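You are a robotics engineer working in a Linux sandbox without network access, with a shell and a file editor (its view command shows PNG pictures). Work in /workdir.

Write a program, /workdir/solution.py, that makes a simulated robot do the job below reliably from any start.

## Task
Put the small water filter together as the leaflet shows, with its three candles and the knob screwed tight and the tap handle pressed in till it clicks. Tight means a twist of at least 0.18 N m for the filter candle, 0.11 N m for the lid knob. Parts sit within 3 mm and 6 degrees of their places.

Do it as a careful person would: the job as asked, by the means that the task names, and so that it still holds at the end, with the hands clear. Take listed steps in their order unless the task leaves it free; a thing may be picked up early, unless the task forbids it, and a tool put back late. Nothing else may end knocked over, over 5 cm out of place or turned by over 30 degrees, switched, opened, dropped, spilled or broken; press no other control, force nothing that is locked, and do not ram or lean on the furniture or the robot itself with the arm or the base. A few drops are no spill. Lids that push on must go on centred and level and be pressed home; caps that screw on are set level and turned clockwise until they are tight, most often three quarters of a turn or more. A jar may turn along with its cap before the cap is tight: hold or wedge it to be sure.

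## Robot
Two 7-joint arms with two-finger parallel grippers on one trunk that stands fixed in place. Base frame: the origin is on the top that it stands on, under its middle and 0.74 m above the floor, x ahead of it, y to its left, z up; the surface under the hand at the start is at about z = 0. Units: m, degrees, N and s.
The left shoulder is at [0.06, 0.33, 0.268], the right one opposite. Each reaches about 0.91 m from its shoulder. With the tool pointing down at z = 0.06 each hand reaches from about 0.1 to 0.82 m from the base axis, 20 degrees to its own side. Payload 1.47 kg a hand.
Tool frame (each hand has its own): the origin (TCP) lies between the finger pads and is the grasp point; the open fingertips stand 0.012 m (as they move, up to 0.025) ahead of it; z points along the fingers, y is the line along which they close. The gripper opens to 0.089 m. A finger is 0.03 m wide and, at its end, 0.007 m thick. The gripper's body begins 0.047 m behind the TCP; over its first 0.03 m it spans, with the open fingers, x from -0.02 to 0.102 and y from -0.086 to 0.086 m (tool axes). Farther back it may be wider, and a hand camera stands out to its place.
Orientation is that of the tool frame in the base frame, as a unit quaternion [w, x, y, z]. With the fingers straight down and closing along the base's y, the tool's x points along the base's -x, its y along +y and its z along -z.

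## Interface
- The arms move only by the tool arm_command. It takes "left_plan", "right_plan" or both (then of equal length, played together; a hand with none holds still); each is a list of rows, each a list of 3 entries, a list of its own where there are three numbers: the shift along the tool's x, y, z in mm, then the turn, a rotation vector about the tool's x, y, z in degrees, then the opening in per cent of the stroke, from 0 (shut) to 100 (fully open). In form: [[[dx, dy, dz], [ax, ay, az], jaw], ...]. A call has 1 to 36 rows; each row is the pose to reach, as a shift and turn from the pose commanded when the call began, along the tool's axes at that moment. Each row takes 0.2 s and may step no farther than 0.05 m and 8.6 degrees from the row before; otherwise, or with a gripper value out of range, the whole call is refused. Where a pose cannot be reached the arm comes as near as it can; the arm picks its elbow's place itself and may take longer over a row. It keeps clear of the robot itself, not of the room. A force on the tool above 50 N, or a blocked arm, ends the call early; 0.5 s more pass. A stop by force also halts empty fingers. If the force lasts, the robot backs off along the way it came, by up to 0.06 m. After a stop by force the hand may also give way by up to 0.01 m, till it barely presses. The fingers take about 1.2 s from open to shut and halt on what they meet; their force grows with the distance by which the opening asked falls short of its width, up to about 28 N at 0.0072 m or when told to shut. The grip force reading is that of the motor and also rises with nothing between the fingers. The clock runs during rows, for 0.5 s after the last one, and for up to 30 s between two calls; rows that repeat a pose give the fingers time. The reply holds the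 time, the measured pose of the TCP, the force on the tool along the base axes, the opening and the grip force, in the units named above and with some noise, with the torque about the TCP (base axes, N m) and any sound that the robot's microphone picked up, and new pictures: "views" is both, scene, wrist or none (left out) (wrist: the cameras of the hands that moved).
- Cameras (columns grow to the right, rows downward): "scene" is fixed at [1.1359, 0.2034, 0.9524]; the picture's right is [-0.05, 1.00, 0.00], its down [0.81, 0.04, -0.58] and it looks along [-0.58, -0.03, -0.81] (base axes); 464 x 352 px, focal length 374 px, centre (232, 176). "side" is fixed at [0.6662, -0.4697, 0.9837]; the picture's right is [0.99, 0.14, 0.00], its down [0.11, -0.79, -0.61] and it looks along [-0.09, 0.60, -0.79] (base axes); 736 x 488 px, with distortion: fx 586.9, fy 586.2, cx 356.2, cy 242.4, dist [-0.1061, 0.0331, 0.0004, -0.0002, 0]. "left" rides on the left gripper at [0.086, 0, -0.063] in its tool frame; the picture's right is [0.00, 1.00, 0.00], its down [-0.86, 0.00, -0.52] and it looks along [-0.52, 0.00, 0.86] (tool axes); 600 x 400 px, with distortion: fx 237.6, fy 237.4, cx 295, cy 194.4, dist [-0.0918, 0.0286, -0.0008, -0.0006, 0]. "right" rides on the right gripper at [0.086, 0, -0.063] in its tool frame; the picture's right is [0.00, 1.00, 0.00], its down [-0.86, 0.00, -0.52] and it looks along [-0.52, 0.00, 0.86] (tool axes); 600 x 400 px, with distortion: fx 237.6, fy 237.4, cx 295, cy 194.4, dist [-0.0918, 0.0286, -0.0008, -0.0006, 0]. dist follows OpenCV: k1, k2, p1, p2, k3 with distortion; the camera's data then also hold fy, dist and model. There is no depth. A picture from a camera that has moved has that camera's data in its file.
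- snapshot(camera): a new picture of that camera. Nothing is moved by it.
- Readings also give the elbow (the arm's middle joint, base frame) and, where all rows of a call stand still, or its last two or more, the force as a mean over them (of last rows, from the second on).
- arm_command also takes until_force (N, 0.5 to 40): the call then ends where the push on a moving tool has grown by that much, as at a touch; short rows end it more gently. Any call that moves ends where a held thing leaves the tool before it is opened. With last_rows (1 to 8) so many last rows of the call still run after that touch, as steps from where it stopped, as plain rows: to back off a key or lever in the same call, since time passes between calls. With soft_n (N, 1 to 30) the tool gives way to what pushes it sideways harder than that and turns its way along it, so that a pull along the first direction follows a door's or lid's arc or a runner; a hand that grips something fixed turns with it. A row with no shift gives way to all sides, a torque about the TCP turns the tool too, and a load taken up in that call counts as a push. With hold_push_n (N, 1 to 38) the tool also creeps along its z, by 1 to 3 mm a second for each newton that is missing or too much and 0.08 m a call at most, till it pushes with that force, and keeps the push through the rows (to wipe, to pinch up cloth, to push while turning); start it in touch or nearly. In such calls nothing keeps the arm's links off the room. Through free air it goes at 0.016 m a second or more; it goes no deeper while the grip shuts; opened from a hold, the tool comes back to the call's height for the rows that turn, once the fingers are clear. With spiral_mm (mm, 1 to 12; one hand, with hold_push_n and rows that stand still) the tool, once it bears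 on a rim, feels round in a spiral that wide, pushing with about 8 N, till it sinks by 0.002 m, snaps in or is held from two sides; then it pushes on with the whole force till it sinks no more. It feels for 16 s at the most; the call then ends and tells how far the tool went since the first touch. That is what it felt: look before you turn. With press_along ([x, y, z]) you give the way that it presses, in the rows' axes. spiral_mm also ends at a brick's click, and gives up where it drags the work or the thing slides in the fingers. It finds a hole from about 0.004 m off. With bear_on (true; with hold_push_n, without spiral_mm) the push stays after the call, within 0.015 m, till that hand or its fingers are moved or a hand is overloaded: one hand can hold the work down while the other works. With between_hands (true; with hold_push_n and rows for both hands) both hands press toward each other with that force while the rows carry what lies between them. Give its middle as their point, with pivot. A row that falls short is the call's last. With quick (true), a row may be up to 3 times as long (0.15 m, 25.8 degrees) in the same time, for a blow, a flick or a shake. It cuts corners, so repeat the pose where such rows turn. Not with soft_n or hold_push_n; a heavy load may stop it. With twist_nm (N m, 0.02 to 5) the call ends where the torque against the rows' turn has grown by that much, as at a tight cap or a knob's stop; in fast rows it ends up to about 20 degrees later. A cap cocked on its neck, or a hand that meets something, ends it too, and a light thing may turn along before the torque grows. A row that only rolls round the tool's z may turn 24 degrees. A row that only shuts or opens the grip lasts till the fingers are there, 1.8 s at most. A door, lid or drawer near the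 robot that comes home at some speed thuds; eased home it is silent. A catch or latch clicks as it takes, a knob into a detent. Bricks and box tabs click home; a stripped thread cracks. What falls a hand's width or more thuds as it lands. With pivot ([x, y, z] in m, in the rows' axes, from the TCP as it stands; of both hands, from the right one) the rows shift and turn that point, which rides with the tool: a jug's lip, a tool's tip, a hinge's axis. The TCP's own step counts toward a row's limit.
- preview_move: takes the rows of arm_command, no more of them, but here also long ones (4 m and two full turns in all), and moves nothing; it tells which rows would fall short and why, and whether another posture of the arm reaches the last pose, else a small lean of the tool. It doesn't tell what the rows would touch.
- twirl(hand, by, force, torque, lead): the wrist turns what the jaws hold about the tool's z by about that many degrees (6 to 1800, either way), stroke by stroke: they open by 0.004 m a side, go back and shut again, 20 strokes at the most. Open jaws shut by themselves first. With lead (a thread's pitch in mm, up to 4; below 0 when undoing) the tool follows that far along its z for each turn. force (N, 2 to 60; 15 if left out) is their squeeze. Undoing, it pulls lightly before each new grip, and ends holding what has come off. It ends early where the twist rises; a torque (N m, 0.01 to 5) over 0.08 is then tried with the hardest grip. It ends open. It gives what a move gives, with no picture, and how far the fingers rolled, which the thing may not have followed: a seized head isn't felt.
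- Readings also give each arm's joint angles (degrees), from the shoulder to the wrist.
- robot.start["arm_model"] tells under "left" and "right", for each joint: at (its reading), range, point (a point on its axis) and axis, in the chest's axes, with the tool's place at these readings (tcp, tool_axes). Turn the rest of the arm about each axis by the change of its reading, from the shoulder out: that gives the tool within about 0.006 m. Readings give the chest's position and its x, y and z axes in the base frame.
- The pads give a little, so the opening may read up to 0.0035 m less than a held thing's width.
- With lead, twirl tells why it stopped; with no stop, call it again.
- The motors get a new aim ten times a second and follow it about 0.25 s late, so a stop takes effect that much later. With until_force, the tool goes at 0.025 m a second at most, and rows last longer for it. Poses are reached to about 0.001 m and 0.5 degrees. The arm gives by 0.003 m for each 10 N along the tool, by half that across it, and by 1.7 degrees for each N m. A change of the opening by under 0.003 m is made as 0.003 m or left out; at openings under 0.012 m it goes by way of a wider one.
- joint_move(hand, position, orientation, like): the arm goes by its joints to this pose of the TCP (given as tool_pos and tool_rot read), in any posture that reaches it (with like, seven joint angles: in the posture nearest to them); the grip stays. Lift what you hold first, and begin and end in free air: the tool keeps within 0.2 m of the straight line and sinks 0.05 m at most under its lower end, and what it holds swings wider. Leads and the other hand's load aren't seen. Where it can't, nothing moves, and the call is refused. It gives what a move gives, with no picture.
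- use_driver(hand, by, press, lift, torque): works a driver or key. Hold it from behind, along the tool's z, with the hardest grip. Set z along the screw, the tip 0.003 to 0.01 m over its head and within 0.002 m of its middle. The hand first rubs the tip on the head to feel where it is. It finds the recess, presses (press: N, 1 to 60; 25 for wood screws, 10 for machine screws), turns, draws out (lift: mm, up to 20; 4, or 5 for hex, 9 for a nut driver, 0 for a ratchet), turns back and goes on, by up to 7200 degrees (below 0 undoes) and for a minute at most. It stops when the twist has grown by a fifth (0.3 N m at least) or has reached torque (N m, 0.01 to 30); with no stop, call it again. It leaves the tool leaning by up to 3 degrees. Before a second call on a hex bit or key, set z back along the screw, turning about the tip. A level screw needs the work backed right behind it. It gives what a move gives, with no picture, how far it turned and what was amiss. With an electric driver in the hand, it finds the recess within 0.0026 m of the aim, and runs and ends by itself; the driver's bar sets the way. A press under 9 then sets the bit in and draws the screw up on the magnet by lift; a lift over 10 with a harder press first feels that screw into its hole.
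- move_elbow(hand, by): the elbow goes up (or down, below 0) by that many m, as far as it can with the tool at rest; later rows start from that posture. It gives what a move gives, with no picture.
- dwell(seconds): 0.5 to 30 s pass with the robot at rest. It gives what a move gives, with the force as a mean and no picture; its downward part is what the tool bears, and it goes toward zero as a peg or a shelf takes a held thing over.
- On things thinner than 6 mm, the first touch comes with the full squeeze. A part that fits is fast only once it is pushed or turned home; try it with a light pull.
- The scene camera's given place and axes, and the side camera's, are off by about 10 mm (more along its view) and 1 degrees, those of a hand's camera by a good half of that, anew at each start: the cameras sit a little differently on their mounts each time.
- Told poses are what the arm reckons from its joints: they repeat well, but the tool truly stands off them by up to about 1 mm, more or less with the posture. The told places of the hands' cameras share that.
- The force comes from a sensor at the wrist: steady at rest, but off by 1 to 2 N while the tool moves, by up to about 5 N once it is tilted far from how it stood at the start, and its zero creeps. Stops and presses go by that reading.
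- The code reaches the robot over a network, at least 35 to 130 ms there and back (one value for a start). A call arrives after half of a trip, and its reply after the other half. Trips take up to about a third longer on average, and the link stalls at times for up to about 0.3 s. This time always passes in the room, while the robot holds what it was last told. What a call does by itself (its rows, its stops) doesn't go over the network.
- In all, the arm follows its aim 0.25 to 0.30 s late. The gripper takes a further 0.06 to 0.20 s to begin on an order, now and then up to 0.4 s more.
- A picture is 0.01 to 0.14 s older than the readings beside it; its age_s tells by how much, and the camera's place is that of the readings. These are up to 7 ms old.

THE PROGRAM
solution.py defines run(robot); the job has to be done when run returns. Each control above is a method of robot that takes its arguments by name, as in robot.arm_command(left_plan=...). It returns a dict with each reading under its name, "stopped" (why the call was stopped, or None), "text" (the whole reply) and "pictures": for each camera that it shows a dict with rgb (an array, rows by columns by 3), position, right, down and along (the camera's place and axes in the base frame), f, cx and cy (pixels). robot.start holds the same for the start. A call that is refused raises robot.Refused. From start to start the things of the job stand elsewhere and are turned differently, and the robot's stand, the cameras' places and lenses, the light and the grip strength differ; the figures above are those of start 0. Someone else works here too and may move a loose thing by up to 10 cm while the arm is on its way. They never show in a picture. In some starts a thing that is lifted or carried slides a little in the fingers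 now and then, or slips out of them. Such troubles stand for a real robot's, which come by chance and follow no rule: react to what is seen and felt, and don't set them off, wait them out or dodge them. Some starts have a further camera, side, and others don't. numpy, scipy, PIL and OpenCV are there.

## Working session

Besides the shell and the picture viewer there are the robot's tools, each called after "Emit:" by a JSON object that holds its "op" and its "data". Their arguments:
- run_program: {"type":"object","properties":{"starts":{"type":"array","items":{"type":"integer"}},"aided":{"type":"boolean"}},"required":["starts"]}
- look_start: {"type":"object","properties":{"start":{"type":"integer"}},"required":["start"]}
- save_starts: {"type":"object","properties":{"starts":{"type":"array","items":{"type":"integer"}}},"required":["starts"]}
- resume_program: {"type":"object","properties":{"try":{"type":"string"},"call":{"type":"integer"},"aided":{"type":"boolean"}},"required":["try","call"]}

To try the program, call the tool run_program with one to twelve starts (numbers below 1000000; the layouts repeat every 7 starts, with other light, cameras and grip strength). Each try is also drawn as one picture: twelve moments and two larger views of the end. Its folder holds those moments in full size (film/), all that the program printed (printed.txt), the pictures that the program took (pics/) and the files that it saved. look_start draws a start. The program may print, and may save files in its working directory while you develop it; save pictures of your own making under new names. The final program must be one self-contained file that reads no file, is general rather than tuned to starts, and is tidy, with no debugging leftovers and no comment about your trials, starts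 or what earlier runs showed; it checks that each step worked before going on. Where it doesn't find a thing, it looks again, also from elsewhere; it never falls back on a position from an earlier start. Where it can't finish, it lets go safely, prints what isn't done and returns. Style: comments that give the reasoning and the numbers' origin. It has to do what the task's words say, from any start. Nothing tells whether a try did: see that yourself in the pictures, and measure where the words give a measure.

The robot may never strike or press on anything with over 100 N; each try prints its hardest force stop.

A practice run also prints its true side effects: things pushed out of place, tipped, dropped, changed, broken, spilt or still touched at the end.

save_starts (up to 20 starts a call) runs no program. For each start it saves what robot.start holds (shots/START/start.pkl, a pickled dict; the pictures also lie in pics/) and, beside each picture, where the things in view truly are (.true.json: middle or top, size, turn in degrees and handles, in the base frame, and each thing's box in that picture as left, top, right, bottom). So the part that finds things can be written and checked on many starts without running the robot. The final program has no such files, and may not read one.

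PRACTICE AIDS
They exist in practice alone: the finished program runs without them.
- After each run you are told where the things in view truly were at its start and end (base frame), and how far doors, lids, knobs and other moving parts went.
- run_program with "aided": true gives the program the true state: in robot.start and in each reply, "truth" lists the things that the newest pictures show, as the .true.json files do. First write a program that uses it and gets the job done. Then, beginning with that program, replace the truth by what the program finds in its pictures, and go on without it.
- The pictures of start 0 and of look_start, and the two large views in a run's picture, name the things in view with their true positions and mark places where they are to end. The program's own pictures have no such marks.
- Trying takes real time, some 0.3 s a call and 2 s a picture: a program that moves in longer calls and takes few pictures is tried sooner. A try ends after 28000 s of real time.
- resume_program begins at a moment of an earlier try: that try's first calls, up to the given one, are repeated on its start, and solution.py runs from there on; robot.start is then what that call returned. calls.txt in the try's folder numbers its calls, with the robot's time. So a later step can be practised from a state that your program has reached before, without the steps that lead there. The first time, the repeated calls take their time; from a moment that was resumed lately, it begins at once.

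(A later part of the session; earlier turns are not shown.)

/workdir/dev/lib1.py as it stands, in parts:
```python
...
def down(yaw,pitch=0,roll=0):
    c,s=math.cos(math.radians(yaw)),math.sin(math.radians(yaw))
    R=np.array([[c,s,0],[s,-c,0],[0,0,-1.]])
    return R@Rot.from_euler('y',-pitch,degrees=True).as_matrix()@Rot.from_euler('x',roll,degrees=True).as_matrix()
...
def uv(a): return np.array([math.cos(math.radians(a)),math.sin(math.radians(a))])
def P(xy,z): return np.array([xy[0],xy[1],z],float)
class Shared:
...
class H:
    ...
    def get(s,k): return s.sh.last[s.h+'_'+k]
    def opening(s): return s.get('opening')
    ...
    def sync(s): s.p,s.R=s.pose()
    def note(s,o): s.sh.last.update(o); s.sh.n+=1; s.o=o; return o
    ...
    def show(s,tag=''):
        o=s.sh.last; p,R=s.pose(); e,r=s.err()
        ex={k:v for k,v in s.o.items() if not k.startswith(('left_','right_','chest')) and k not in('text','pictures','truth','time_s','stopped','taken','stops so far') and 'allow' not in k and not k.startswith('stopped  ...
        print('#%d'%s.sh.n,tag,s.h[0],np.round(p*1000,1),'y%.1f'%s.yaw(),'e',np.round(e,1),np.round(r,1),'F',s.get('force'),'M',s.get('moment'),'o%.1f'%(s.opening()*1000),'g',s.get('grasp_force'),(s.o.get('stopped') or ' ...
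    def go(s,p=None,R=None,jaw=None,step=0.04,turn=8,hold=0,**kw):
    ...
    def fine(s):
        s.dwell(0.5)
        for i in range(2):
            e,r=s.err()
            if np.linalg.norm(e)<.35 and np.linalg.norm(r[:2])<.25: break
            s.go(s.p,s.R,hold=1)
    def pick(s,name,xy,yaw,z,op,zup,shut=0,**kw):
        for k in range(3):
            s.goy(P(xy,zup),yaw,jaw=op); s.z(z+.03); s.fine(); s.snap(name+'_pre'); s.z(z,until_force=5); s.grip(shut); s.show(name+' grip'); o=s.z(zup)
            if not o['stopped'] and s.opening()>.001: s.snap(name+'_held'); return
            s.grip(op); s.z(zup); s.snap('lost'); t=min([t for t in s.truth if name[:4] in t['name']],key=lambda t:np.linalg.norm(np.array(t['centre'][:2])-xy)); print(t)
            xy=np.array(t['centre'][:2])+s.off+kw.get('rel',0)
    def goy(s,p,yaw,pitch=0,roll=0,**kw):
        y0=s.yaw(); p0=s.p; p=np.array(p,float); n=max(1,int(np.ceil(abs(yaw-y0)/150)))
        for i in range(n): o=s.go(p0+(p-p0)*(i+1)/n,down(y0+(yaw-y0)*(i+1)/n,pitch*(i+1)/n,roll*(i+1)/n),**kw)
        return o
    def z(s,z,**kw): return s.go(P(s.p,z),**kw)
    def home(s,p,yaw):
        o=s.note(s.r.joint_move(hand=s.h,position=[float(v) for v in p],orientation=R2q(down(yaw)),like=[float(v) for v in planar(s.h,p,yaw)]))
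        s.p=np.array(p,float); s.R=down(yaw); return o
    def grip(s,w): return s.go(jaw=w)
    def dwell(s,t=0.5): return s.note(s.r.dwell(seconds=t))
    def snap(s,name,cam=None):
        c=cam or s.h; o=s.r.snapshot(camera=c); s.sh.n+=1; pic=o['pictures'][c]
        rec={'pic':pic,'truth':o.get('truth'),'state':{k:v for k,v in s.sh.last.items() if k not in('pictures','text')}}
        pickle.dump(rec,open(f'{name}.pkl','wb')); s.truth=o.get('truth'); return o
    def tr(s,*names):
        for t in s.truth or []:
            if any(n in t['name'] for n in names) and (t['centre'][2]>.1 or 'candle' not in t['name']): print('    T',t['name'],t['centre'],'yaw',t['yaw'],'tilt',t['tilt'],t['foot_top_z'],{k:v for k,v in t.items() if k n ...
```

```bash
cd /workdir/dev
cat > e11.py <<'EOF'
def roll(L,deg,per=24,dz=0,jaw=None,**kw):
    n=int(np.ceil(abs(deg)/per)); j=L.jaw if jaw is None else jaw; L.jaw=j
    rows=[[[0,0,dz*(i+1)/n],[0,0,deg*(i+1)/n],j/.000888] for i in range(n)]
    o=L.note(L.r.arm_command(left_plan=rows,views='none',**kw)); L.sync(); return o
def screw(L,st,y0,z,total=1080):
    done=0
    while True:
        d=min(300,total-30-done)
        if d<=0: break
        o=roll(L,d,hold_push_n=6,twist_nm=.12); L.show('turn'); done+=d
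        if o['stopped'] or done>=total-30: break
        z-=.00175*d/360
        L.grip(.038); roll(L,-d); L.go(P(st,z),down(y0),hold=1); L.grip(0)
    o=roll(L,100,per=3,hold_push_n=15,twist_nm=.12); L.show('slow')
    for i in range(10):
        o=roll(L,2,per=2,hold_push_n=15); L.show('step')
        if L.get('moment')[2]>.3: break
    L.grip(.04); L.show('open'); L.z(.3)
def run(robot):
    robot.start.update(robot.dwell(seconds=.5))
    sh=Shared(robot); L=H(sh,'left'); R=H(sh,'right')
    R.home([.3,-.45,.35],-30)
    C=np.array([.4188,.1032]); st=C+.036*uv(23)
    L.grip(.04); L.go(P(st,.2505),down(0)); roll(L,-90); L.go(P(st,.2505),down(90),hold=1); L.grip(0); L.show('grip')
    screw(L,st,90,.2505); L.snap('c0'); L.tr('filter candle','plate','tank')
    for k,(xy,hy,a) in enumerate([([.633,.504],162,143),([.686,.452],159,-97)]):
        st=C+.036*uv(a); yaw=hy%60-30+(0 if k else 0)
        L.home([.55,.3,.3],0)
        L.pick('cand%d'%k,np.array(xy)+L.off,yaw,.098,.045,.2)
        L.go([.55,.3,.35]); L.goy(P(st,.35),120); L.z(.265); L.fine(); L.snap('c%d_over'%k); L.z(.24,until_force=4); L.show('down'); z=L.p[2]
        screw(L,st,120,z); L.snap('c%d'%(k+1)); L.tr('filter candle','plate','tank')
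    L.home([.35,.1,.35],0); L.snap('done')
EOF
cat lib1.py e11.py > ../solution.py
```

```text
(no output)
```

Emit:
{"op": "resume_program", "data": {"try": "013_start0", "call": 159, "aided": true}}

```text
start 0: the program ran to its end; ended at 414 s after 130 calls; force stops 0; side effects: none; picture: runs/015_start0/film.png
truly, at the start (base frame, m): small filter tank middle [0.443, 0.085, 0.068], turned 53.0 degrees; mineral cartridge middle [0.588, 0.43, 0.049], turned 140.0 degrees; candle plate middle [0.619, 0.286, 0.017], turned 135.0 degrees; candle seal middle [0.594, -0.023, 0.004], turned 19.0 degrees; candle seal middle [0.598, 0.112, 0.004], turned -60.0 degrees; candle seal middle [0.654, 0.0, 0.004], turned 139.0 degrees; large gasket middle [0.177, 0.011, 0.029], turned -53.0 degrees; upper chamber middle [0.35, -0.079, 0.058], turned -53.0 degrees; strainer middle [0.177, 0.011, 0.012], turned -53.0 degrees; small filter lid middle [0.756, 0.162, 0.022], turned -137.0 degrees; tap handle middle [0.514, 0.242, 0.018], turned -60.0 degrees; filter candle middle [0.633, 0.504, 0.043], turned 162.0 degrees; filter candle middle [0.686, 0.452, 0.043], turned 159.0 degrees; filter candle middle [0.45, 0.276, 0.043], turned -55.0 degrees; lid knob middle [0.562, 0.202, 0.011], turned -45.0 degrees; water filter leaflet middle [0.4, 0.522, 0.133], turned 55.0 degrees
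truly, at the end (base frame, m): small filter tank middle [0.441, 0.088, 0.068], turned 49.0 degrees; mineral cartridge middle [0.588, 0.43, 0.049], turned 140.0 degrees; candle plate middle [0.42, 0.106, 0.144], turned 43.0 degrees; candle seal middle [0.41, 0.071, 0.143], turned -75.0 degrees; candle seal middle [0.456, 0.113, 0.143], turned -36.0 degrees; candle seal middle [0.395, 0.133, 0.143], turned 96.0 degrees; large gasket middle [0.177, 0.011, 0.029], turned -53.0 degrees; upper chamber middle [0.35, -0.079, 0.058], turned -53.0 degrees; strainer middle [0.177, 0.011, 0.012], turned -53.0 degrees; small filter lid middle [0.756, 0.162, 0.022], turned -137.0 degrees; tap handle middle [0.514, 0.242, 0.018], turned -60.0 degrees; filter candle middle [0.388, 0.079, 0.167], turned -30.0 degrees; filter candle middle [0.711, 0.073, 0.02], turned -147.0 degrees; filter candle middle [0.455, 0.114, 0.19], turned -76.0 degrees; lid knob middle [0.562, 0.202, 0.011], turned -45.0 degrees
  453.   97.9] y9.0 e [-0.8  0.2 -0.1] [0.  0.  0.3] F [0.2, -0.3, 0.2] M [0.02, 0.01, 0.0] o24.1 g 27.4  
#97 down l [413.8  68.  255.9] y120.0 e [-0.6  0.5  0. ] [-0.   0.4  0.1] F [0.1, -0.2, 0.1] M [0.0, 0.09, 0.0] o24.1 g 28.2 stopped in row 1 (left hand): UF 
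#98 turn l [414.3  66.  255.9] y-180.3 e [0. 0. 0.] [0. 0. 0.] F [-0.8, -2.1, 4.0] M [-0.17, 0.18, 0.02] o24.1 g 28.3  
#103 turn l [414.6  67.6 215.2] y-180.5 e [0. 0. 0.] [0. 0. 0.] F [0.2, -0.2, -0.3] M [0.03, 0.04, 0.01] o0.0 g 20.1  
#108 turn l [414.   67.2 214. ] y-180.5 e [0. 0. 0.] [0. 0. 0.] F [0.4, -0.2, -0.2] M [0.02, 0.05, 0.0] o0.0 g 22.7  
#113 turn l [414.9  68.1 231.7] y-30.1 e [0. 0. 0.] [0. 0. 0.] F [0.1, 0.0, -0.1] M [0.0, 0.0, 0.0] o0.0 g 22.4  
#114 slow l [415.5  65.4 181.7] y-129.9 e [0. 0. 0.] [0. 0. 0.] F [-3.7, 0.4, 15.8] M [0.05, 0.14, 0.08] o0.0 g 23.0  
#115 step l [415.5  65.5 181.7] y-132.1 e [0. 0. 0.] [0. 0. 0.] F [-2.6, -1.6, 13.7] M [0.01, 0.11, 0.08] o0.0 g 22.8  
#116 step l [415.5  65.3 181.7] y-134.1 e [0. 0. 0.] [0. 0. 0.] F [-4.3, -0.6, 15.8] M [0.02, 0.15, 0.09] o0.0 g 22.6  
#117 step l [415.6  65.2 181.7] y-136.1 e [0. 0. 0.] [0. 0. 0.] F [-2.6, -1.6, 13.7] M [0.0, 0.11, 0.07] o0.0 g 22.8  
#118 step l [415.6  65.1 181.6] y-138.1 e [0. 0. 0.] [0. 0. 0.] F [-2.5, -1.6, 14.3] M [-0.02, 0.09, 0.08] o0.0 g 22.9  
#119 step l [415.5  65.2 181.7] y-140.2 e [0. 0. 0.] [0. 0. 0.] F [-3.8, -0.5, 14.3] M [0.03, 0.12, 0.07] o0.0 g 23.1  
#120 step l [415.6  65.  181.6] y-142.1 e [0. 0. 0.] [0. 0. 0.] F [-3.4, -1.0, 15.5] M [0.03, 0.14, 0.1] o0.0 g 22.6  
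#121 step l [415.5  65.  181.6] y-144.1 e [0. 0. 0.] [0. 0. 0.] F [-3.4, -0.9, 15.6] M [0.04, 0.14, 0.09] o0.0 g 22.5  
#122 step l [415.5  64.9 181.6] y-146.2 e [0. 0. 0.] [0. 0. 0.] F [-2.7, -1.3, 13.8] M [0.0, 0.11, 0.08] o0.0 g 22.4  
#123 step l [415.5  64.9 181.5] y-148.1 e [0. 0. 0.] [0. 0. 0.] F [-3.6, -0.5, 15.7] M [0.05, 0.08, 0.05] o0.0 g 22.1  
#124 step l [415.4  64.6 181.3] y-150.1 e [0. 0. 0.] [0. 0. 0.] F [-2.6, -1.0, 15.3] M [0.03, 0.15, 0.07] o0.0 g 22.6  
#125 open l [415.   64.8 181.3] y-150.1 e [-0.4  0.2  0. ] [ 0.1  0.  -0.1] F [0.0, 0.0, -0.2] M [-0.01, -0.01, 0.0] o40.0 g 0.1  {'heard': 'thud'}
    T small filter tank [0.441, 0.088, 0.068] yaw 49.0 tilt 0 [0.0, 0.135] 
    T candle plate [0.42, 0.106, 0.144] yaw 43.0 tilt 0 [0.127, 0.161] 
    T filter candle [0.388, 0.079, 0.167] yaw -30.0 tilt 79 [0.132, 0.202] 
    T filter candle [0.455, 0.114, 0.19] yaw -76.0 tilt 0 [0.147, 0.233]
```

```bash
cd /workdir; cut -c1-250 runs/015_start0/printed.txt | head -50; tail -2 runs/015_start0/calls.txt
```

```text
#6 grip l [452.6 117.1 251. ] y90.0 e [ 0.7 -0.2  0.5] [ 0.1  0.4 -0.2] F [0.2, 0.1, 0.1] M [-0.01, 0.03, 0.01] o24.4 g 28.0  
#7 turn l [453.  115.9 249.5] y-203.2 e [0. 0. 0.] [0. 0. 0.] F [1.3, -0.5, 5.7] M [0.08, 0.21, 0.03] o24.4 g 27.5  {'left hand out of reach, approached as far as the arm can': 'row 13 (row 13: joint 7 at its end (1 is at the shoulder); short by 0.0 
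#12 turn l [452.7 116.9 247.5] y-203.3 e [0. 0. 0.] [0. 0. 0.] F [-0.4, 0.4, 4.3] M [0.06, -0.01, 0.0] o24.4 g 27.9  {'left hand out of reach, approached as far as the arm can': 'row 13 (row 13: joint 7 at its end (1 is at the shoulder); short by 0.0
#17 turn l [452.3 116.9 246.5] y-203.3 e [0. 0. 0.] [0. 0. 0.] F [-0.8, -0.4, 4.8] M [0.05, 0.06, 0.01] o25.6 g 27.7  {'left hand out of reach, approached as far as the arm can': 'row 13 (row 13: joint 7 at its end (1 is at the shoulder); short by 0.
#22 turn l [452.2 116.  245.9] y-60.2 e [0. 0. 0.] [0. 0. 0.] F [-1.7, -0.6, 5.3] M [0.03, 0.07, 0.03] o26.8 g 28.4  
#23 slow l [453.5 115.5 245.5] y-102.8 e [0. 0. 0.] [0. 0. 0.] F [0.3, -1.5, 0.4] M [0.01, 0.11, 0.03] o24.4 g 28.1 stopped in row 16 (left hand): the torque grew by the amount asked 
#24 step l [454.  115.  245.4] y-104.6 e [0. 0. 0.] [0. 0. 0.] F [-2.4, -2.0, 8.8] M [0.04, 0.11, 0.08] o24.4 g 27.8  
#25 step l [454.3 115.3 245.3] y-106.5 e [0. 0. 0.] [0. 0. 0.] F [-3.8, 0.1, 12.9] M [0.05, 0.23, 0.15] o24.4 g 27.6  
#26 step l [454.1 115.3 245.2] y-108.0 e [0. 0. 0.] [0. 0. 0.] F [-3.7, -0.4, 14.4] M [0.15, 0.28, 0.35] o24.4 g 27.7  
#27 open l [454.  115.4 245.1] y-108.0 e [-0.1  0.1 -0.1] [0.1 0.1 0. ] F [0.1, 0.1, -0.2] M [-0.01, 0.02, 0.0] o39.6 g 0.0  
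    T small filter tank [0.441, 0.088, 0.068] yaw 49.0 tilt 0 [0.0, 0.135] 
    T candle plate [0.42, 0.107, 0.144] yaw 42.0 tilt 0 [0.127, 0.161] 
    T filter candle [0.455, 0.115, 0.19] yaw -76.0 tilt 0 [0.147, 0.233] 
#38 cand0 grip l [631.4 504.5  97.8] y12.0 e [-0.4 -0.3 -0.2] [0.2 0.  0.2] F [0.2, -0.4, 0.2] M [0.06, 0.03, -0.01] o24.4 g 27.7  
#48 down l [390.  124.7 255.1] y120.0 e [-0.  -0.2  0. ] [ 0.1  0.2 -0.1] F [0.2, -0.3, 0.3] M [0.02, 0.01, -0.01] o24.4 g 28.0 stopped in row 1 (left hand): UF 
#49 turn l [389.9 124.6 255.1] y-180.5 e [0. 0. 0.] [0. 0. 0.] F [-0.1, 0.3, 3.4] M [0.08, -0.02, 0.0] o24.1 g 27.6  
#54 turn l [389.9 125.  215.9] y-180.2 e [0. 0. 0.] [0. 0. 0.] F [-0.1, 0.1, -0.1] M [-0.03, -0.01, 0.0] o0.0 g 20.3  
#59 turn l [390.4 125.1 213.8] y-180.3 e [0. 0. 0.] [0. 0. 0.] F [-0.1, 0.3, -0.1] M [-0.04, -0.02, -0.01] o0.0 g 23.2  
#64 turn l [390.5 125.3 231. ] y-30.3 e [0. 0. 0.] [0. 0. 0.] F [0.4, 0.0, 0.0] M [-0.01, 0.05, 0.0] o0.0 g 22.1  
#65 slow l [393.8 125.4 202.7] y-54.3 e [0. 0. 0.] [0. 0. 0.] F [-0.2, 0.0, 1.3] M [-0.01, 0.01, -0.01] o0.0 g 22.8 stopped in row 9 (left hand): the torque grew by the amount asked 
#66 step l [395.  125.6 202.3] y-55.8 e [0. 0. 0.] [0. 0. 0.] F [-2.1, 2.2, 9.0] M [-0.07, 0.0, -0.01] o0.0 g 22.8  
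#67 step l [395.7 125.3 202.1] y-57.9 e [0. 0. 0.] [0. 0. 0.] F [-2.2, 3.5, 12.3] M [-0.13, 0.04, -0.01] o0.0 g 23.1  
#68 step l [396.4 125.7 202. ] y-59.7 e [0. 0. 0.] [0. 0. 0.] F [-1.9, 3.5, 13.6] M [-0.1, 0.02, 0.02] o0.0 g 22.4  
#69 step l [397.3 125.7 202.1] y-61.7 e [0. 0. 0.] [0. 0. 0.] F [-0.3, 3.8, 14.8] M [-0.12, 0.02, 0.04] o0.0 g 22.9  
#70 step l [397.8 125.8 201.9] y-63.6 e [0. 0. 0.] [0. 0. 0.] F [1.1, 3.5, 14.1] M [-0.11, -0.03, 0.07] o0.0 g 22.9  
#71 step l [398.4 125.8 201.8] y-65.6 e [0. 0. 0.] [0. 0. 0.] F [2.3, 3.4, 13.7] M [-0.11, -0.02, 0.09] o0.0 g 22.2  
#72 step l [399.3 125.8 201.9] y-67.5 e [0. 0. 0.] [0. 0. 0.] F [3.6, 4.0, 15.0] M [-0.13, -0.06, 0.12] o0.0 g 22.3  
#73 step l [399.7 125.8 201.9] y-69.6 e [0. 0. 0.] [0. 0. 0.] F [4.3, 4.2, 14.4] M [-0.14, -0.06, 0.12] o0.0 g 22.8  
#74 step l [399.2 125.4 202. ] y-71.3 e [0. 0. 0.] [0. 0. 0.] F [4.3, 3.3, 14.4] M [-0.15, -0.09, 0.14] o0.0 g 22.2  
#75 step l [399.  125.8 202.1] y-73.6 e [0. 0. 0.] [0. 0. 0.] F [4.0, 2.9, 14.5] M [-0.16, -0.07, 0.13] o0.0 g 22.5  
#76 open l [399.1 126.1 202.8] y-73.6 e [0.1 0.3 0.7] [-0.2 -0.  -0. ] F [0.8, 1.4, 1.9] M [-0.04, 0.02, 0.0] o40.4 g 0.2  
    T small filter tank [0.441, 0.088, 0.068] yaw 49.0 tilt 0 [0.0, 0.135] 
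    T candle plate [0.419, 0.106, 0.144] yaw 42.0 tilt 0 [0.127, 0.161] 
    T filter candle [0.385, 0.08, 0.167] yaw -19.0 tilt 78 [0.131, 0.204] 
    T filter candle [0.454, 0.113, 0.19] yaw -77.0 tilt 0 [0.147, 0.233] 
#87 cand1 grip l [684.  453.   97.9] y9.0 e [-0.8  0.2 -0.1] [0.  0.  0.3] F [0.2, -0.3, 0.2] M [0.02, 0.01, 0.0] o24.1 g 27.4  
#97 down l [413.8  68.  255.9] y120.0 e [-0.6  0.5  0. ] [-0.   0.4  0.1] F [0.1, -0.2, 0.1] M [0.0, 0.09, 0.0] o24.1 g 28.2 stopped in row 1 (left hand): UF 
#98 turn l [414.3  66.  255.9] y-180.3 e [0. 0. 0.] [0. 0. 0.] F [-0.8, -2.1, 4.0] M [-0.17, 0.18, 0.02] o24.1 g 28.3  
#103 turn l [414.6  67.6 215.2] y-180.5 e [0. 0. 0.] [0. 0. 0.] F [0.2, -0.2, -0.3] M [0.03, 0.04, 0.01] o0.0 g 20.1  
#108 turn l [414.   67.2 214. ] y-180.5 e [0. 0. 0.] [0. 0. 0.] F [0.4, -0.2, -0.2] M [0.02, 0.05, 0.0] o0.0 g 22.7  
#113 turn l [414.9  68.1 231.7] y-30.1 e [0. 0. 0.] [0. 0. 0.] F [0.1, 0.0, -0.1] M [0.0, 0.0, 0.0] o0.0 g 22.4  
#114 slow l [415.5  65.4 181.7] y-129.9 e [0. 0. 0.] [0. 0. 0.] F [-3.7, 0.4, 15.8] M [0.05, 0.14, 0.08] o0.0 g 23.0  
#115 step l [415.5  65.5 181.7] y-132.1 e [0. 0. 0.] [0. 0. 0.] F [-2.6, -1.6, 13.7] M [0.01, 0.11, 0.08] o0.0 g 22.8  
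#116 step l [415.5  65.3 181.7] y-134.1 e [0. 0. 0.] [0. 0. 0.] F [-4.3, -0.6, 15.8] M [0.02, 0.15, 0.09] o0.0 g 22.6  
#117 step l [415.6  65.2 181.7] y-136.1 e [0. 0. 0.] [0. 0. 0.] F [-2.6, -1.6, 13.7] M [0.0, 0.11, 0.07] o0.0 g 22.8  
#118 step l [415.6  65.1 181.6] y-138.1 e [0. 0. 0.] [0. 0. 0.] F [-2.5, -1.6, 14.3] M [-0.02, 0.09, 0.08] o0.0 g 22.9  
#119 step l [415.5  65.2 181.7] y-140.2 e [0. 0. 0.] [0. 0. 0.] F [-3.8, -0.5, 14.3] M [0.03, 0.12, 0.07] o0.0 g 23.1  
#120 step l [415.6  65.  181.6] y-142.1 e [0. 0. 0.] [0. 0. 0.] F [-3.4, -1.0, 15.5] M [0.03, 0.14, 0.1] o0.0 g 22.6  
#121 step l [415.5  65.  181.6] y-144.1 e [0. 0. 0.] [0. 0. 0.] F [-3.4, -0.9, 15.6] M [0.04, 0.14, 0.09] o0.0 g 22.5  
#122 step l [415.5  64.9 181.6] y-146.2 e [0. 0. 0.] [0. 0. 0.] F [-2.7, -1.3, 13.8] M [0.0, 0.11, 0.08] o0.0 g 22.4  
288 413.5 s joint_move
289 413.6 s snapshot
```

```bash
cd /workdir/dev; cat > e12.py <<'EOF'
def roll(L,deg,per=24,dz=0,jaw=None,**kw):
    n=int(np.ceil(abs(deg)/per)); j=L.jaw if jaw is None else jaw; L.jaw=j
    rows=[[[0,0,dz*(i+1)/n],[0,0,deg*(i+1)/n],j/.000888] for i in range(n)]
    o=L.note(L.r.arm_command(left_plan=rows,views='none',**kw)); L.sync(); return o
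def screw(L,st,y0,z):
    for k,d in enumerate([300,300,300,140]):
        o=roll(L,d,dz=1.75*d/360,twist_nm=.12); L.show('turn')
        if L.verbose: L.snap('t'); L.tr('filter candle','plate')
        if o['stopped'] or k==3: break
        z-=.00175*d/360
        L.grip(.04); roll(L,-d); L.go(P(st,z),down(y0),hold=1); L.grip(0)
        if not .023<L.opening()<.029: return False
    roll(L,1,hold_push_n=15); L.show('press')
    o=roll(L,90,per=2.5,hold_push_n=15,twist_nm=.1); L.show('slow')
    if L.verbose: L.snap('t'); L.tr('filter candle','plate')
    for i in range(10):
        o=roll(L,2,per=2,hold_push_n=15); L.show('step')
        if L.get('moment')[2]>.28: break
    roll(L,-2,hold_push_n=15); L.show('relax'); roll(L,.01,hold_push_n=1); L.show('unload')
    L.grip(.04); L.show('open'); L.z(.3); return True
def run(robot):
    robot.start.update(robot.dwell(seconds=.5))
    sh=Shared(robot); L=H(sh,'left'); R=H(sh,'right'); L.verbose=True
    R.home([.3,-.45,.35],-30)
    C=np.array([.4188,.1032]); st=C+.036*uv(23)
    L.grip(.04); L.go(P(st,.2505),down(0)); roll(L,-150); L.go(P(st,.2505),down(149),hold=1); L.grip(0); L.show('grip')
    roll(L,30,dz=.1)
    screw(L,st,119,.2505) ; L.snap('c0'); L.tr('filter candle','plate','tank')
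EOF
sed -i 's/    L.grip(.04); L.go(P(st,.2505),down(0)); roll(L,-150).*/    L.grip(.04); L.go(P(st,.2505),down(0)); roll(L,-90); L.go(P(st,.2505),down(89),hold=1); L.grip(0); roll(L,-31); L.show("grip")/; /^    roll(L,30,dz=.1)/d; s/screw(L,st,119,.2505) ;/screw(L,st,120,.2505);/' e12.py
cat >> e12.py <<'EOF'
    L.verbose=False
    for k,(xy,hy,a) in enumerate([([.633,.504],162,143),([.686,.452],159,-97)]):
        st=C+.036*uv(a); yaw=hy%60-30
        st=min([np.array(t['centre'][:2])+L.off for t in L.truth if 'seal' in t['name']],key=lambda q:np.linalg.norm(q-st))
        L.home([.55,.3,.3],0)
        L.pick('cand%d'%k,np.array(xy)+L.off,yaw,.098,.045,.2)
        L.go([.55,.3,.35]); L.goy(P(st,.35),120); L.z(.265); L.fine(); L.snap('c%d_over'%k); L.z(.24,until_force=4); L.show('down'); z=L.p[2]
        if z>.2525 or not screw(L,st,120,z): return
        L.snap('c%d'%(k+1)); L.tr('filter candle','plate','tank')
    L.home([.35,.1,.35],0); L.snap('done')
EOF
cat lib1.py e12.py > ../solution.py
```

```text
(no output)
```

Emit:
{"op": "resume_program", "data": {"try": "013_start0", "call": 159, "aided": true}}

```text
start 0: the program ran to its end; ended at 281 s after 58 calls; force stops 0; side effects: filter2 candle1 is still touched; picture: runs/016_start0/film.png
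truly, at the start (base frame, m): small filter tank middle [0.443, 0.085, 0.068], turned 53.0 degrees; mineral cartridge middle [0.588, 0.43, 0.049], turned 140.0 degrees; candle plate middle [0.619, 0.286, 0.017], turned 135.0 degrees; candle seal middle [0.594, -0.023, 0.004], turned 19.0 degrees; candle seal middle [0.598, 0.112, 0.004], turned -60.0 degrees; candle seal middle [0.654, 0.0, 0.004], turned 139.0 degrees; large gasket middle [0.177, 0.011, 0.029], turned -53.0 degrees; upper chamber middle [0.35, -0.079, 0.058], turned -53.0 degrees; strainer middle [0.177, 0.011, 0.012], turned -53.0 degrees; small filter lid middle [0.756, 0.162, 0.022], turned -137.0 degrees; tap handle middle [0.514, 0.242, 0.018], turned -60.0 degrees; filter candle middle [0.633, 0.504, 0.043], turned 162.0 degrees; filter candle middle [0.686, 0.452, 0.043], turned 159.0 degrees; filter candle middle [0.45, 0.276, 0.043], turned -55.0 degrees; lid knob middle [0.562, 0.202, 0.011], turned -45.0 degrees; water filter leaflet middle [0.4, 0.522, 0.133], turned 55.0 degrees
truly, at the end (base frame, m): small filter tank middle [0.448, 0.077, 0.068], turned 43.0 degrees; mineral cartridge middle [0.588, 0.43, 0.049], turned 140.0 degrees; candle plate middle [0.428, 0.099, 0.144], turned 61.0 degrees; candle seal middle [0.429, 0.063, 0.143], turned -57.0 degrees; candle seal middle [0.459, 0.118, 0.143], turned -17.0 degrees; candle seal middle [0.395, 0.117, 0.143], turned 114.0 degrees; large gasket middle [0.177, 0.011, 0.029], turned -53.0 degrees; upper chamber middle [0.35, -0.079, 0.058], turned -53.0 degrees; strainer middle [0.177, 0.011, 0.012], turned -53.0 degrees; small filter lid middle [0.756, 0.162, 0.022], turned -137.0 degrees; tap handle middle [0.514, 0.242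, 0.018], turned -60.0 degrees; filter candle middle [0.396, 0.117, 0.195], turned -90.0 degrees; filter candle middle [0.686, 0.452, 0.043], turned 159.0 degrees; filter candle middle [0.459, 0.118, 0.19], turned -55.0 degrees; lid knob middle [0.562, 0.202, 0.011], turned -45.0 degrees; water filter leaflet middle [0.4, 0.522, 0.133], turned 55.0 degrees
t 1 [0.153, 0.24] 
#14 turn l [454.7 118.7 248.8] y-179.9 e [0. 0. 0.] [0. 0. 0.] F [4.0, 0.6, 0.2] M [0.08, -0.15, 0.02] o24.4 g 28.1  
    T candle plate [0.428, 0.099, 0.144] yaw 64.0 tilt 0 [0.127, 0.162] 
    T filter candle [0.457, 0.119, 0.193] yaw 91.0 tilt 0 [0.15, 0.236] 
#20 turn l [454.5 118.  247.6] y-179.9 e [0. 0. 0.] [0. 0. 0.] F [4.2, 0.9, 0.9] M [0.09, -0.12, 0.02] o24.4 g 28.4  
    T candle plate [0.427, 0.098, 0.145] yaw 64.0 tilt 1 [0.127, 0.163] 
    T filter candle [0.456, 0.118, 0.192] yaw 151.0 tilt 1 [0.149, 0.235] 
#26 turn l [455.1 118.1 247.7] y-19.9 e [0. 0. 0.] [0. 0. 0.] F [4.7, 0.2, 1.5] M [0.15, -0.15, 0.03] o24.4 g 27.7  
    T candle plate [0.425, 0.099, 0.145] yaw 63.0 tilt 1 [0.127, 0.164] 
    T filter candle [0.455, 0.119, 0.192] yaw 11.0 tilt 1 [0.148, 0.235] 
#28 press l [456.5 117.9 246.9] y-21.0 e [0. 0. 0.] [0. 0. 0.] F [6.5, 0.5, 8.2] M [0.1, 0.14, 0.02] o24.4 g 28.0  
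#29 slow l [456.9 116.7 245.5] y-80.3 e [0. 0. 0.] [0. 0. 0.] F [-0.3, 0.5, 0.6] M [0.04, 0.01, 0.01] o24.1 g 28.3 stopped in row 25 (left hand): the torque grew by the amount asked 
    T candle plate [0.428, 0.098, 0.144] yaw 64.0 tilt 0 [0.127, 0.161] 
    T filter candle [0.457, 0.119, 0.19] yaw -50.0 tilt 0 [0.147, 0.233] 
#31 step l [457.9 116.  245.6] y-81.9 e [0. 0. 0.] [0. 0. 0.] F [-3.1, 1.6, 10.2] M [0.07, 0.3, 0.11] o24.4 g 28.0  
#32 step l [458.3 115.6 245.6] y-83.8 e [0. 0. 0.] [0. 0. 0.] F [-2.6, 0.5, 12.6] M [0.16, 0.31, 0.27] o24.4 g 28.4  
#33 step l [459.1 115.5 245.7] y-85.7 e [0. 0. 0.] [0. 0. 0.] F [-1.6, 0.0, 13.5] M [0.11, 0.29, 0.31] o24.4 g 28.2  
#34 relax l [459.1 115.4 245.7] y-84.6 e [0. 0. 0.] [0. 0. 0.] F [-1.9, 2.0, 14.9] M [0.01, 0.12, -0.24] o24.1 g 27.8  
#35 unload l [459.  115.4 245.7] y-84.5 e [0. 0. 0.] [0. 0. 0.] F [1.3, 0.0, 6.7] M [-0.01, -0.04, -0.15] o24.1 g 27.9  
#36 open l [459.  115.5 245.6] y-84.5 e [ 0.   0.1 -0.1] [-0.   0.   0.1] F [0.0, -0.1, -0.1] M [0.02, 0.01, 0.0] o40.4 g 0.0  
    T small filter tank [0.448, 0.077, 0.068] yaw 43.0 tilt 0 [0.0, 0.135] 
    T candle plate [0.429, 0.098, 0.144] yaw 62.0 tilt 0 [0.127, 0.161] 
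    T filter candle [0.46, 0.117, 0.19] yaw -54.0 tilt 0 [0.147, 0.233] 
#47 cand0 grip l [631.5 504.8  98.2] y12.0 e [-0.3  0.   0.2] [0.2 0.3 0.3] F [-0.1, -0.3, 0.0] M [0.05, 0.04, -0.01] o24.4 g 28.3  
#57 down l [396.3 116.2 255. ] y120.0 e [ 0.5 -0.6  0. ] [-0.1 -0.1 -0.3] F [1.0, -1.5, -1.8] M [-0.08, 0.03, -0.03] o24.1 g 28.1 stopped in row 1 (left hand): UF
```

```bash
cd /workdir; cut -c1-220 runs/016_start0/printed.txt | sed 's/e \[0. 0. 0.\] \[0. 0. 0.\]//' | head -90; tail -2 runs/016_start0/calls.txt
```

```text
#7 grip l [451.9 118.2 253.1] y119.3  F [-1.8, 3.9, 5.0] M [0.17, 0.24, -0.42] o24.4 g 27.5  
#8 turn l [454.5 117.5 251.7] y-179.7  F [4.5, 1.1, 2.7] M [0.18, 0.03, 0.01] o24.1 g 27.4  
    T candle plate [0.426, 0.098, 0.146] yaw 64.0 tilt 1 [0.126, 0.165] 
    T filter candle [0.455, 0.118, 0.196] yaw 30.0 tilt 1 [0.153, 0.24] 
#14 turn l [454.7 118.7 248.8] y-179.9  F [4.0, 0.6, 0.2] M [0.08, -0.15, 0.02] o24.4 g 28.1  
    T candle plate [0.428, 0.099, 0.144] yaw 64.0 tilt 0 [0.127, 0.162] 
    T filter candle [0.457, 0.119, 0.193] yaw 91.0 tilt 0 [0.15, 0.236] 
#20 turn l [454.5 118.  247.6] y-179.9  F [4.2, 0.9, 0.9] M [0.09, -0.12, 0.02] o24.4 g 28.4  
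    T candle plate [0.427, 0.098, 0.145] yaw 64.0 tilt 1 [0.127, 0.163] 
    T filter candle [0.456, 0.118, 0.192] yaw 151.0 tilt 1 [0.149, 0.235] 
#26 turn l [455.1 118.1 247.7] y-19.9  F [4.7, 0.2, 1.5] M [0.15, -0.15, 0.03] o24.4 g 27.7  
    T candle plate [0.425, 0.099, 0.145] yaw 63.0 tilt 1 [0.127, 0.164] 
    T filter candle [0.455, 0.119, 0.192] yaw 11.0 tilt 1 [0.148, 0.235] 
#28 press l [456.5 117.9 246.9] y-21.0  F [6.5, 0.5, 8.2] M [0.1, 0.14, 0.02] o24.4 g 28.0  
#29 slow l [456.9 116.7 245.5] y-80.3  F [-0.3, 0.5, 0.6] M [0.04, 0.01, 0.01] o24.1 g 28.3 stopped in row 25 (left hand): the torque grew by the amount asked 
    T candle plate [0.428, 0.098, 0.144] yaw 64.0 tilt 0 [0.127, 0.161] 
    T filter candle [0.457, 0.119, 0.19] yaw -50.0 tilt 0 [0.147, 0.233] 
#31 step l [457.9 116.  245.6] y-81.9  F [-3.1, 1.6, 10.2] M [0.07, 0.3, 0.11] o24.4 g 28.0  
#32 step l [458.3 115.6 245.6] y-83.8  F [-2.6, 0.5, 12.6] M [0.16, 0.31, 0.27] o24.4 g 28.4  
#33 step l [459.1 115.5 245.7] y-85.7  F [-1.6, 0.0, 13.5] M [0.11, 0.29, 0.31] o24.4 g 28.2  
#34 relax l [459.1 115.4 245.7] y-84.6  F [-1.9, 2.0, 14.9] M [0.01, 0.12, -0.24] o24.1 g 27.8  
#35 unload l [459.  115.4 245.7] y-84.5  F [1.3, 0.0, 6.7] M [-0.01, -0.04, -0.15] o24.1 g 27.9  
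#36 open l [459.  115.5 245.6] y-84.5 e [ 0.   0.1 -0.1] [-0.   0.   0.1] F [0.0, -0.1, -0.1] M [0.02, 0.01, 0.0] o40.4 g 0.0  
    T small filter tank [0.448, 0.077, 0.068] yaw 43.0 tilt 0 [0.0, 0.135] 
    T candle plate [0.429, 0.098, 0.144] yaw 62.0 tilt 0 [0.127, 0.161] 
    T filter candle [0.46, 0.117, 0.19] yaw -54.0 tilt 0 [0.147, 0.233] 
#47 cand0 grip l [631.5 504.8  98.2] y12.0 e [-0.3  0.   0.2] [0.2 0.3 0.3] F [-0.1, -0.3, 0.0] M [0.05, 0.04, -0.01] o24.4 g 28.3  
#57 down l [396.3 116.2 255. ] y120.0 e [ 0.5 -0.6  0. ] [-0.1 -0.1 -0.3] F [1.0, -1.5, -1.8] M [-0.08, 0.03, -0.03] o24.1 g 28.1 stopped in row 1 (left hand): UF 
216 279.9 s snapshot
217 281.2 s arm_command
```

```bash
cd /workdir/dev
sed -n '1,/^def run/p' e12.py | sed '$d' | sed "s/    roll(L,-2,hold_push_n=15); L.show('relax'); roll(L,.01,hold_push_n=1); L.show('unload')/    L.note(L.r.arm_command(left_plan=[[[0,0,-6],[0,0,0],0]],views='none')); L.sync(); L.show('unload')/" > e13.py
cat >> e13.py <<'EOF'
def T(L,n): return [t for t in L.truth if n in t['name']]
def run(robot):
    robot.start.update(robot.dwell(seconds=.5))
    sh=Shared(robot); L=H(sh,'left'); R=H(sh,'right'); L.verbose=False
    L.snap('a'); L.tr('filter candle'); L.show('start')
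    L.grip(.04); st=np.array([.3955,.117])+L.off; L.go(P(st,.2505),down(120),hold=1); L.grip(0); L.show('regrip')
    if not screw(L,st,120,.2505): return
    L.snap('c1'); L.tr('filter candle','plate','tank')
    st=min([np.array(t['centre'][:2])+L.off for t in T(L,'seal')],key=lambda q:np.linalg.norm(q-[.429,.063]))
    L.home([.55,.3,.3],0)
    L.pick('cand2',np.array([.686,.452])+L.off,9,.072,.056,.2)
    L.go([.55,.3,.32]); L.goy(P(st,.32),90); L.z(.245); L.fine(); L.snap('c2_over'); L.tr('filter candle'); L.z(.21,until_force=4); L.show('down'); L.snap('c2_down'); L.tr('filter candle')
    roll(L,60,dz=.3); L.show('first'); L.grip(.05); L.go(P(st,.2502)); L.go(P(st,.2502),down(90),hold=1); L.grip(0); L.show('hex')
    z=.2502
    for k,d in enumerate([240,240,240,240,20]):
        o=roll(L,d,dz=1.75*d/360,twist_nm=.12); L.show('turn')
        if o['stopped'] or k>=3: break
        z-=.00175*d/360
        L.grip(.04); roll(L,-d); L.go(P(st,z),down(90),hold=1); L.grip(0)
    L.grip(.04); roll(L,-240); L.go(P(st,z-.001),down(90),hold=1); L.grip(0)
    roll(L,1,hold_push_n=15); o=roll(L,90,per=2.5,hold_push_n=15,twist_nm=.1); L.show('slow')
    for i in range(10):
        o=roll(L,2,per=2,hold_push_n=15); L.show('step')
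        if L.get('moment')[2]>.28: break
    L.note(L.r.arm_command(left_plan=[[[0,0,-6],[0,0,0],0]],views='none')); L.sync(); L.grip(.04); L.z(.3)
    L.snap('c2'); L.tr('filter candle','plate','tank')
    L.home([.35,.1,.35],0); L.snap('done')
EOF
cat lib1.py e13.py > ../solution.py
```

```text
(no output)
```

Emit:
{"op": "resume_program", "data": {"try": "016_start0", "call": 217, "aided": true}}

```text
start 0: the program ran to its end; ended at 297 s after 10 calls; force stops 0; side effects: none; picture: runs/017_start0/film.png
truly, at the start (base frame, m): small filter tank middle [0.443, 0.085, 0.068], turned 53.0 degrees; mineral cartridge middle [0.588, 0.43, 0.049], turned 140.0 degrees; candle plate middle [0.619, 0.286, 0.017], turned 135.0 degrees; candle seal middle [0.594, -0.023, 0.004], turned 19.0 degrees; candle seal middle [0.598, 0.112, 0.004], turned -60.0 degrees; candle seal middle [0.654, 0.0, 0.004], turned 139.0 degrees; large gasket middle [0.177, 0.011, 0.029], turned -53.0 degrees; upper chamber middle [0.35, -0.079, 0.058], turned -53.0 degrees; strainer middle [0.177, 0.011, 0.012], turned -53.0 degrees; small filter lid middle [0.756, 0.162, 0.022], turned -137.0 degrees; tap handle middle [0.514, 0.242, 0.018], turned -60.0 degrees; filter candle middle [0.633, 0.504, 0.043], turned 162.0 degrees; filter candle middle [0.686, 0.452, 0.043], turned 159.0 degrees; filter candle middle [0.45, 0.276, 0.043], turned -55.0 degrees; lid knob middle [0.562, 0.202, 0.011], turned -45.0 degrees; water filter leaflet middle [0.4, 0.522, 0.133], turned 55.0 degrees
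truly, at the end (base frame, m): small filter tank middle [0.448, 0.077, 0.068], turned 43.0 degrees; mineral cartridge middle [0.588, 0.43, 0.049], turned 140.0 degrees; candle plate middle [0.429, 0.098, 0.144], turned 62.0 degrees; candle seal middle [0.431, 0.062, 0.143], turned -56.0 degrees; candle seal middle [0.46, 0.117, 0.143], turned -17.0 degrees; candle seal middle [0.397, 0.116, 0.143], turned 115.0 degrees; large gasket middle [0.177, 0.011, 0.029], turned -53.0 degrees; upper chamber middle [0.35, -0.079, 0.058], turned -53.0 degrees; strainer middle [0.177, 0.011, 0.012], turned -53.0 degrees; small filter lid middle [0.756, 0.162, 0.022], turned -137.0 degrees; tap handle middle [0.514, 0.242, 0.018], turned -60.0 degrees; filter candle middle [0.292, 0.257, 0.02], turned 51.0 degrees; filter candle middle [0.686, 0.452, 0.043], turned 159.0 degrees; filter candle middle [0.46, 0.117, 0.19], turned -54.0 degrees; lid knob middle [0.562, 0.202, 0.011], turned -45.0 degrees; water filter leaflet middle [0.4, 0.522, 0.133], turned 55.0 degrees
    T filter candle [0.397, 0.118, 0.201] yaw -91.0 tilt 1 [0.158, 0.245] 
    T filter candle [0.46, 0.117, 0.19] yaw -54.0 tilt 0 [0.147, 0.233] 
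#1 start l [396.2 116.8 256. ] y119.7 e [0. 0. 0.] [ 0.1  0.1 -0. ] F [-0.5, 0.2, 0.1] M [0.04, 0.05, 0.0] o24.4 g 27.6  
#4 regrip l [394.4 117.7 250.4] y120.0 e [ 0.1 -0.1 -0.1] [-0.  -0.3  0.1] F [0.2, 0.0, 0.0] M [0.0, 0.02, 0.0] o0.0 g 19.5  
#5 turn l [394.1 117.9 249.4] y-180.0 e [0. 0. 0.] [0. 0. 0.] F [0.2, -0.4, 0.2] M [0.06, 0.03, -0.01] o0.0 g 20.3
```

```bash
cd /workdir; cut -c1-220 runs/017_start0/printed.txt | sed 's/e \[0. 0. 0.\] \[0. 0. 0.\]//' | head -90; tail -2 runs/017_start0/calls.txt
```

```text
    T filter candle [0.397, 0.118, 0.201] yaw -91.0 tilt 1 [0.158, 0.245] 
    T filter candle [0.46, 0.117, 0.19] yaw -54.0 tilt 0 [0.147, 0.233] 
#1 start l [396.2 116.8 256. ] y119.7 e [0. 0. 0.] [ 0.1  0.1 -0. ] F [-0.5, 0.2, 0.1] M [0.04, 0.05, 0.0] o24.4 g 27.6  
#4 regrip l [394.4 117.7 250.4] y120.0 e [ 0.1 -0.1 -0.1] [-0.  -0.3  0.1] F [0.2, 0.0, 0.0] M [0.0, 0.02, 0.0] o0.0 g 19.5  
#5 turn l [394.1 117.9 249.4] y-180.0  F [0.2, -0.4, 0.2] M [0.06, 0.03, -0.01] o0.0 g 20.3  
226 295.6 s arm_command
227 297.2 s arm_command
```

```bash
cd /workdir/dev; python3 - <<'EOF'
s=open('e13.py').read()
s=s.replace("""    L.grip(.04); st=np.array([.3955,.117])+L.off; L.go(P(st,.2505),down(120),hold=1); L.grip(0); L.show('regrip')
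    if not screw(L,st,120,.2505): return
""","""    spiral(L); L.snap('a'); L.tr('filter candle','plate','tank','seal')
    if L.p[2]>.2525: return
    L.note(L.r.arm_command(left_plan=[[[0,0,-4],[0,0,0],0]],views='none')); L.sync(); L.show('unload')
    st=L.p[:2].copy()
    if not screw(L,st,120,.2502): return
""")
s=s.replace("def T(L,n)","""def spiral(L):
    o=L.note(L.r.arm_command(left_plan=[[[0,0,0],[0,0,0],0]]*3,views='none',hold_push_n=8,spiral_mm=4)); L.sync(); L.show('spiral'); print(o['text'][-400:])
def T(L,n)""")
s=s.replace("L.snap('c2_down'); L.tr('filter candle')\n","L.snap('c2_down'); L.tr('filter candle')\n    spiral(L); L.note(L.r.arm_command(left_plan=[[[0,0,-4],[0,0,0],0]],views='none')); L.sync(); L.show('unload'); st=L.p[:2].copy(); L.snap('c2_down'); L.tr('filter candle')\n    if L.p[2]>.2265: return\n")
open('e13.py','w').write(s)
EOF
cat lib1.py e13.py > ../solution.py
```

```text
(no output)
```

Emit:
{"op": "resume_program", "data": {"try": "016_start0", "call": 217, "aided": true}}

```text
start 0: the program ran to its end; ended at 445 s after 95 calls; force stops 0; side effects: none; picture: runs/018_start0/film.png
truly, at the start (base frame, m): small filter tank middle [0.443, 0.085, 0.068], turned 53.0 degrees; mineral cartridge middle [0.588, 0.43, 0.049], turned 140.0 degrees; candle plate middle [0.619, 0.286, 0.017], turned 135.0 degrees; candle seal middle [0.594, -0.023, 0.004], turned 19.0 degrees; candle seal middle [0.598, 0.112, 0.004], turned -60.0 degrees; candle seal middle [0.654, 0.0, 0.004], turned 139.0 degrees; large gasket middle [0.177, 0.011, 0.029], turned -53.0 degrees; upper chamber middle [0.35, -0.079, 0.058], turned -53.0 degrees; strainer middle [0.177, 0.011, 0.012], turned -53.0 degrees; small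 filter lid middle [0.756, 0.162, 0.022], turned -137.0 degrees; tap handle middle [0.514, 0.242, 0.018], turned -60.0 degrees; filter candle middle [0.633, 0.504, 0.043], turned 162.0 degrees; filter candle middle [0.686, 0.452, 0.043], turned 159.0 degrees; filter candle middle [0.45, 0.276, 0.043], turned -55.0 degrees; lid knob middle [0.562, 0.202, 0.011], turned -45.0 degrees; water filter leaflet middle [0.4, 0.522, 0.133], turned 55.0 degrees
truly, at the end (base frame, m): small filter tank middle [0.457, 0.072, 0.068], turned 44.0 degrees; mineral cartridge middle [0.588, 0.43, 0.049], turned 140.0 degrees; candle plate middle [0.438, 0.093, 0.144], turned 56.0 degrees; candle seal middle [0.436, 0.056, 0.143], turned -62.0 degrees; candle seal middle [0.407, 0.114, 0.143], turned 109.0 degrees; large gasket middle [0.177, 0.011, 0.029], turned -53.0 degrees; upper chamber middle [0.35, -0.079, 0.058], turned -53.0 degrees; strainer middle [0.177, 0.011, 0.012], turned -53.0 degrees; small filter lid middle [0.756, 0.162, 0.022], turned -137.0 degrees; tap handle middle [0.514, 0.242, 0.018], turned -60.0 degrees; filter candle middle [0.408, 0.113, 0.191], turned -164.0 degrees; filter candle middle [0.435, 0.057, 0.19], turned -127.0 degrees; filter candle middle [0.47, 0.108, 0.19], turned -60.0 degrees; lid knob middle [0.562, 0.202, 0.011], turned -45.0 degrees
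[0.46, 0.115, 0.19] yaw -57.0 tilt 0 [0.147, 0.233] 
#57 spiral l [434.2  57.7 224.2] y90.2 e [0. 0. 0.] [0. 0. 0.] F [-2.6, 0.9, 8.5] M [0.07, 0.33, 0.0] o38.4 g 27.0  {'the left tool went since the first touch': [0.0074, -0.004, -0.0002]}
, -0.02, -0.01]
right_opening: 0.0888
right_grasp_force: 0.1
right_joint angles: [-26.6, -40.9, 0.1, 131.7, 0.0, 89.1, 3.5]
right_elbow: [-0.0761, -0.262, 0.524]
left joints allow a turn about the tool's z of: [300.0, -40.0]
the left tool went since the first touch: [0.0074, -0.004, -0.0002]
chest position: [0.0001, 0.0, 0.268]
chest axes: [[1.0, 0.0, 0.0001], [0.0, 1.0, 0.0], [-0.0001, 0.0, 1.0]]
#58 unload l [434.2  57.8 224.2] y90.2 e [0. 0. 0.] [0. 0. 0.] F [0.4, -1.9, 2.0] M [-0.03, 0.19, -0.01] o38.4 g 26.6  
    T filter candle [0.404, 0.112, 0.191] yaw -160.0 tilt 0 [0.148, 0.234] 
    T filter candle [0.435, 0.057, 0.195] yaw -120.0 tilt 0 [0.152, 0.238] 
    T filter candle [0.467, 0.111, 0.19] yaw -56.0 tilt 0 [0.147, 0.233] 
#60 first l [434.3  57.6 223.9] y30.1 e [0. 0. 0.] [0. 0. 0.] F [2.5, -3.4, 1.1] M [-0.18, 0.04, 0.03] o38.4 g 26.5  
#64 hex l [434.4  57.3 249.9] y90.0 e [ 0.2 -0.5 -0.3] [ 0.2 -0.2 -0.2] F [0.1, -0.1, 0.1] M [0.01, 0.02, 0.01] o24.1 g 27.9  
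#65 turn l [434.4  57.  248.7] y-150.2 e [0. 0. 0.] [0. 0. 0.] F [-0.6, 0.4, 0.2] M [-0.05, 0.01, -0.04] o24.1 g 27.5  
#70 turn l [433.9  56.9 247.8] y-150.1 e [0. 0. 0.] [0. 0. 0.] F [-1.6, -1.9, -0.1] M [0.02, -0.04, 0.0] o24.1 g 27.6  
#75 turn l [434.1  57.3 247.5] y-150.2 e [0. 0. 0.] [0. 0. 0.] F [0.3, -0.9, -0.1] M [0.03, 0.29, -0.02] o24.1 g 28.1  
#80 turn l [432.8  56.6 245.8] y-150.7 e [0. 0. 0.] [0. 0. 0.] F [-3.7, -2.0, 3.3] M [0.04, 0.23, 0.0] o24.1 g 28.0  
#86 slow l [434.3  57.1 245.1] y27.1 e [0. 0. 0.] [0. 0. 0.] F [-1.5, 0.6, 1.4] M [0.09, 0.09, 0.03] o24.4 g 27.6 stopped in row 26 (left hand): the torque grew by the amount asked 
#87 step l [435.2  56.6 245.2] y25.8 e [0. 0. 0.] [0. 0. 0.] F [-3.9, 2.4, 10.5] M [0.07, 0.22, 0.25] o24.4 g 28.1  
#88 step l [435.4  56.6 245.2] y23.8 e [0. 0. 0.] [0. 0. 0.] F [-4.9, 1.5, 13.5] M [0.05, 0.25, 0.35] o24.1 g 28.1  
    T small filter tank [0.457, 0.072, 0.068] yaw 44.0 tilt 0 [0.0, 0.135] 
    T candle plate [0.438, 0.093, 0.144] yaw 56.0 tilt 0 [0.127, 0.161] 
    T filter candle [0.408, 0.113, 0.191] yaw -164.0 tilt 0 [0.148, 0.234] 
    T filter candle [0.435, 0.057, 0.19] yaw -127.0 tilt 0 [0.147, 0.233] 
    T filter candle [0.47, 0.108, 0.19] yaw -60.0 tilt 0 [0.147, 0.233]
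```

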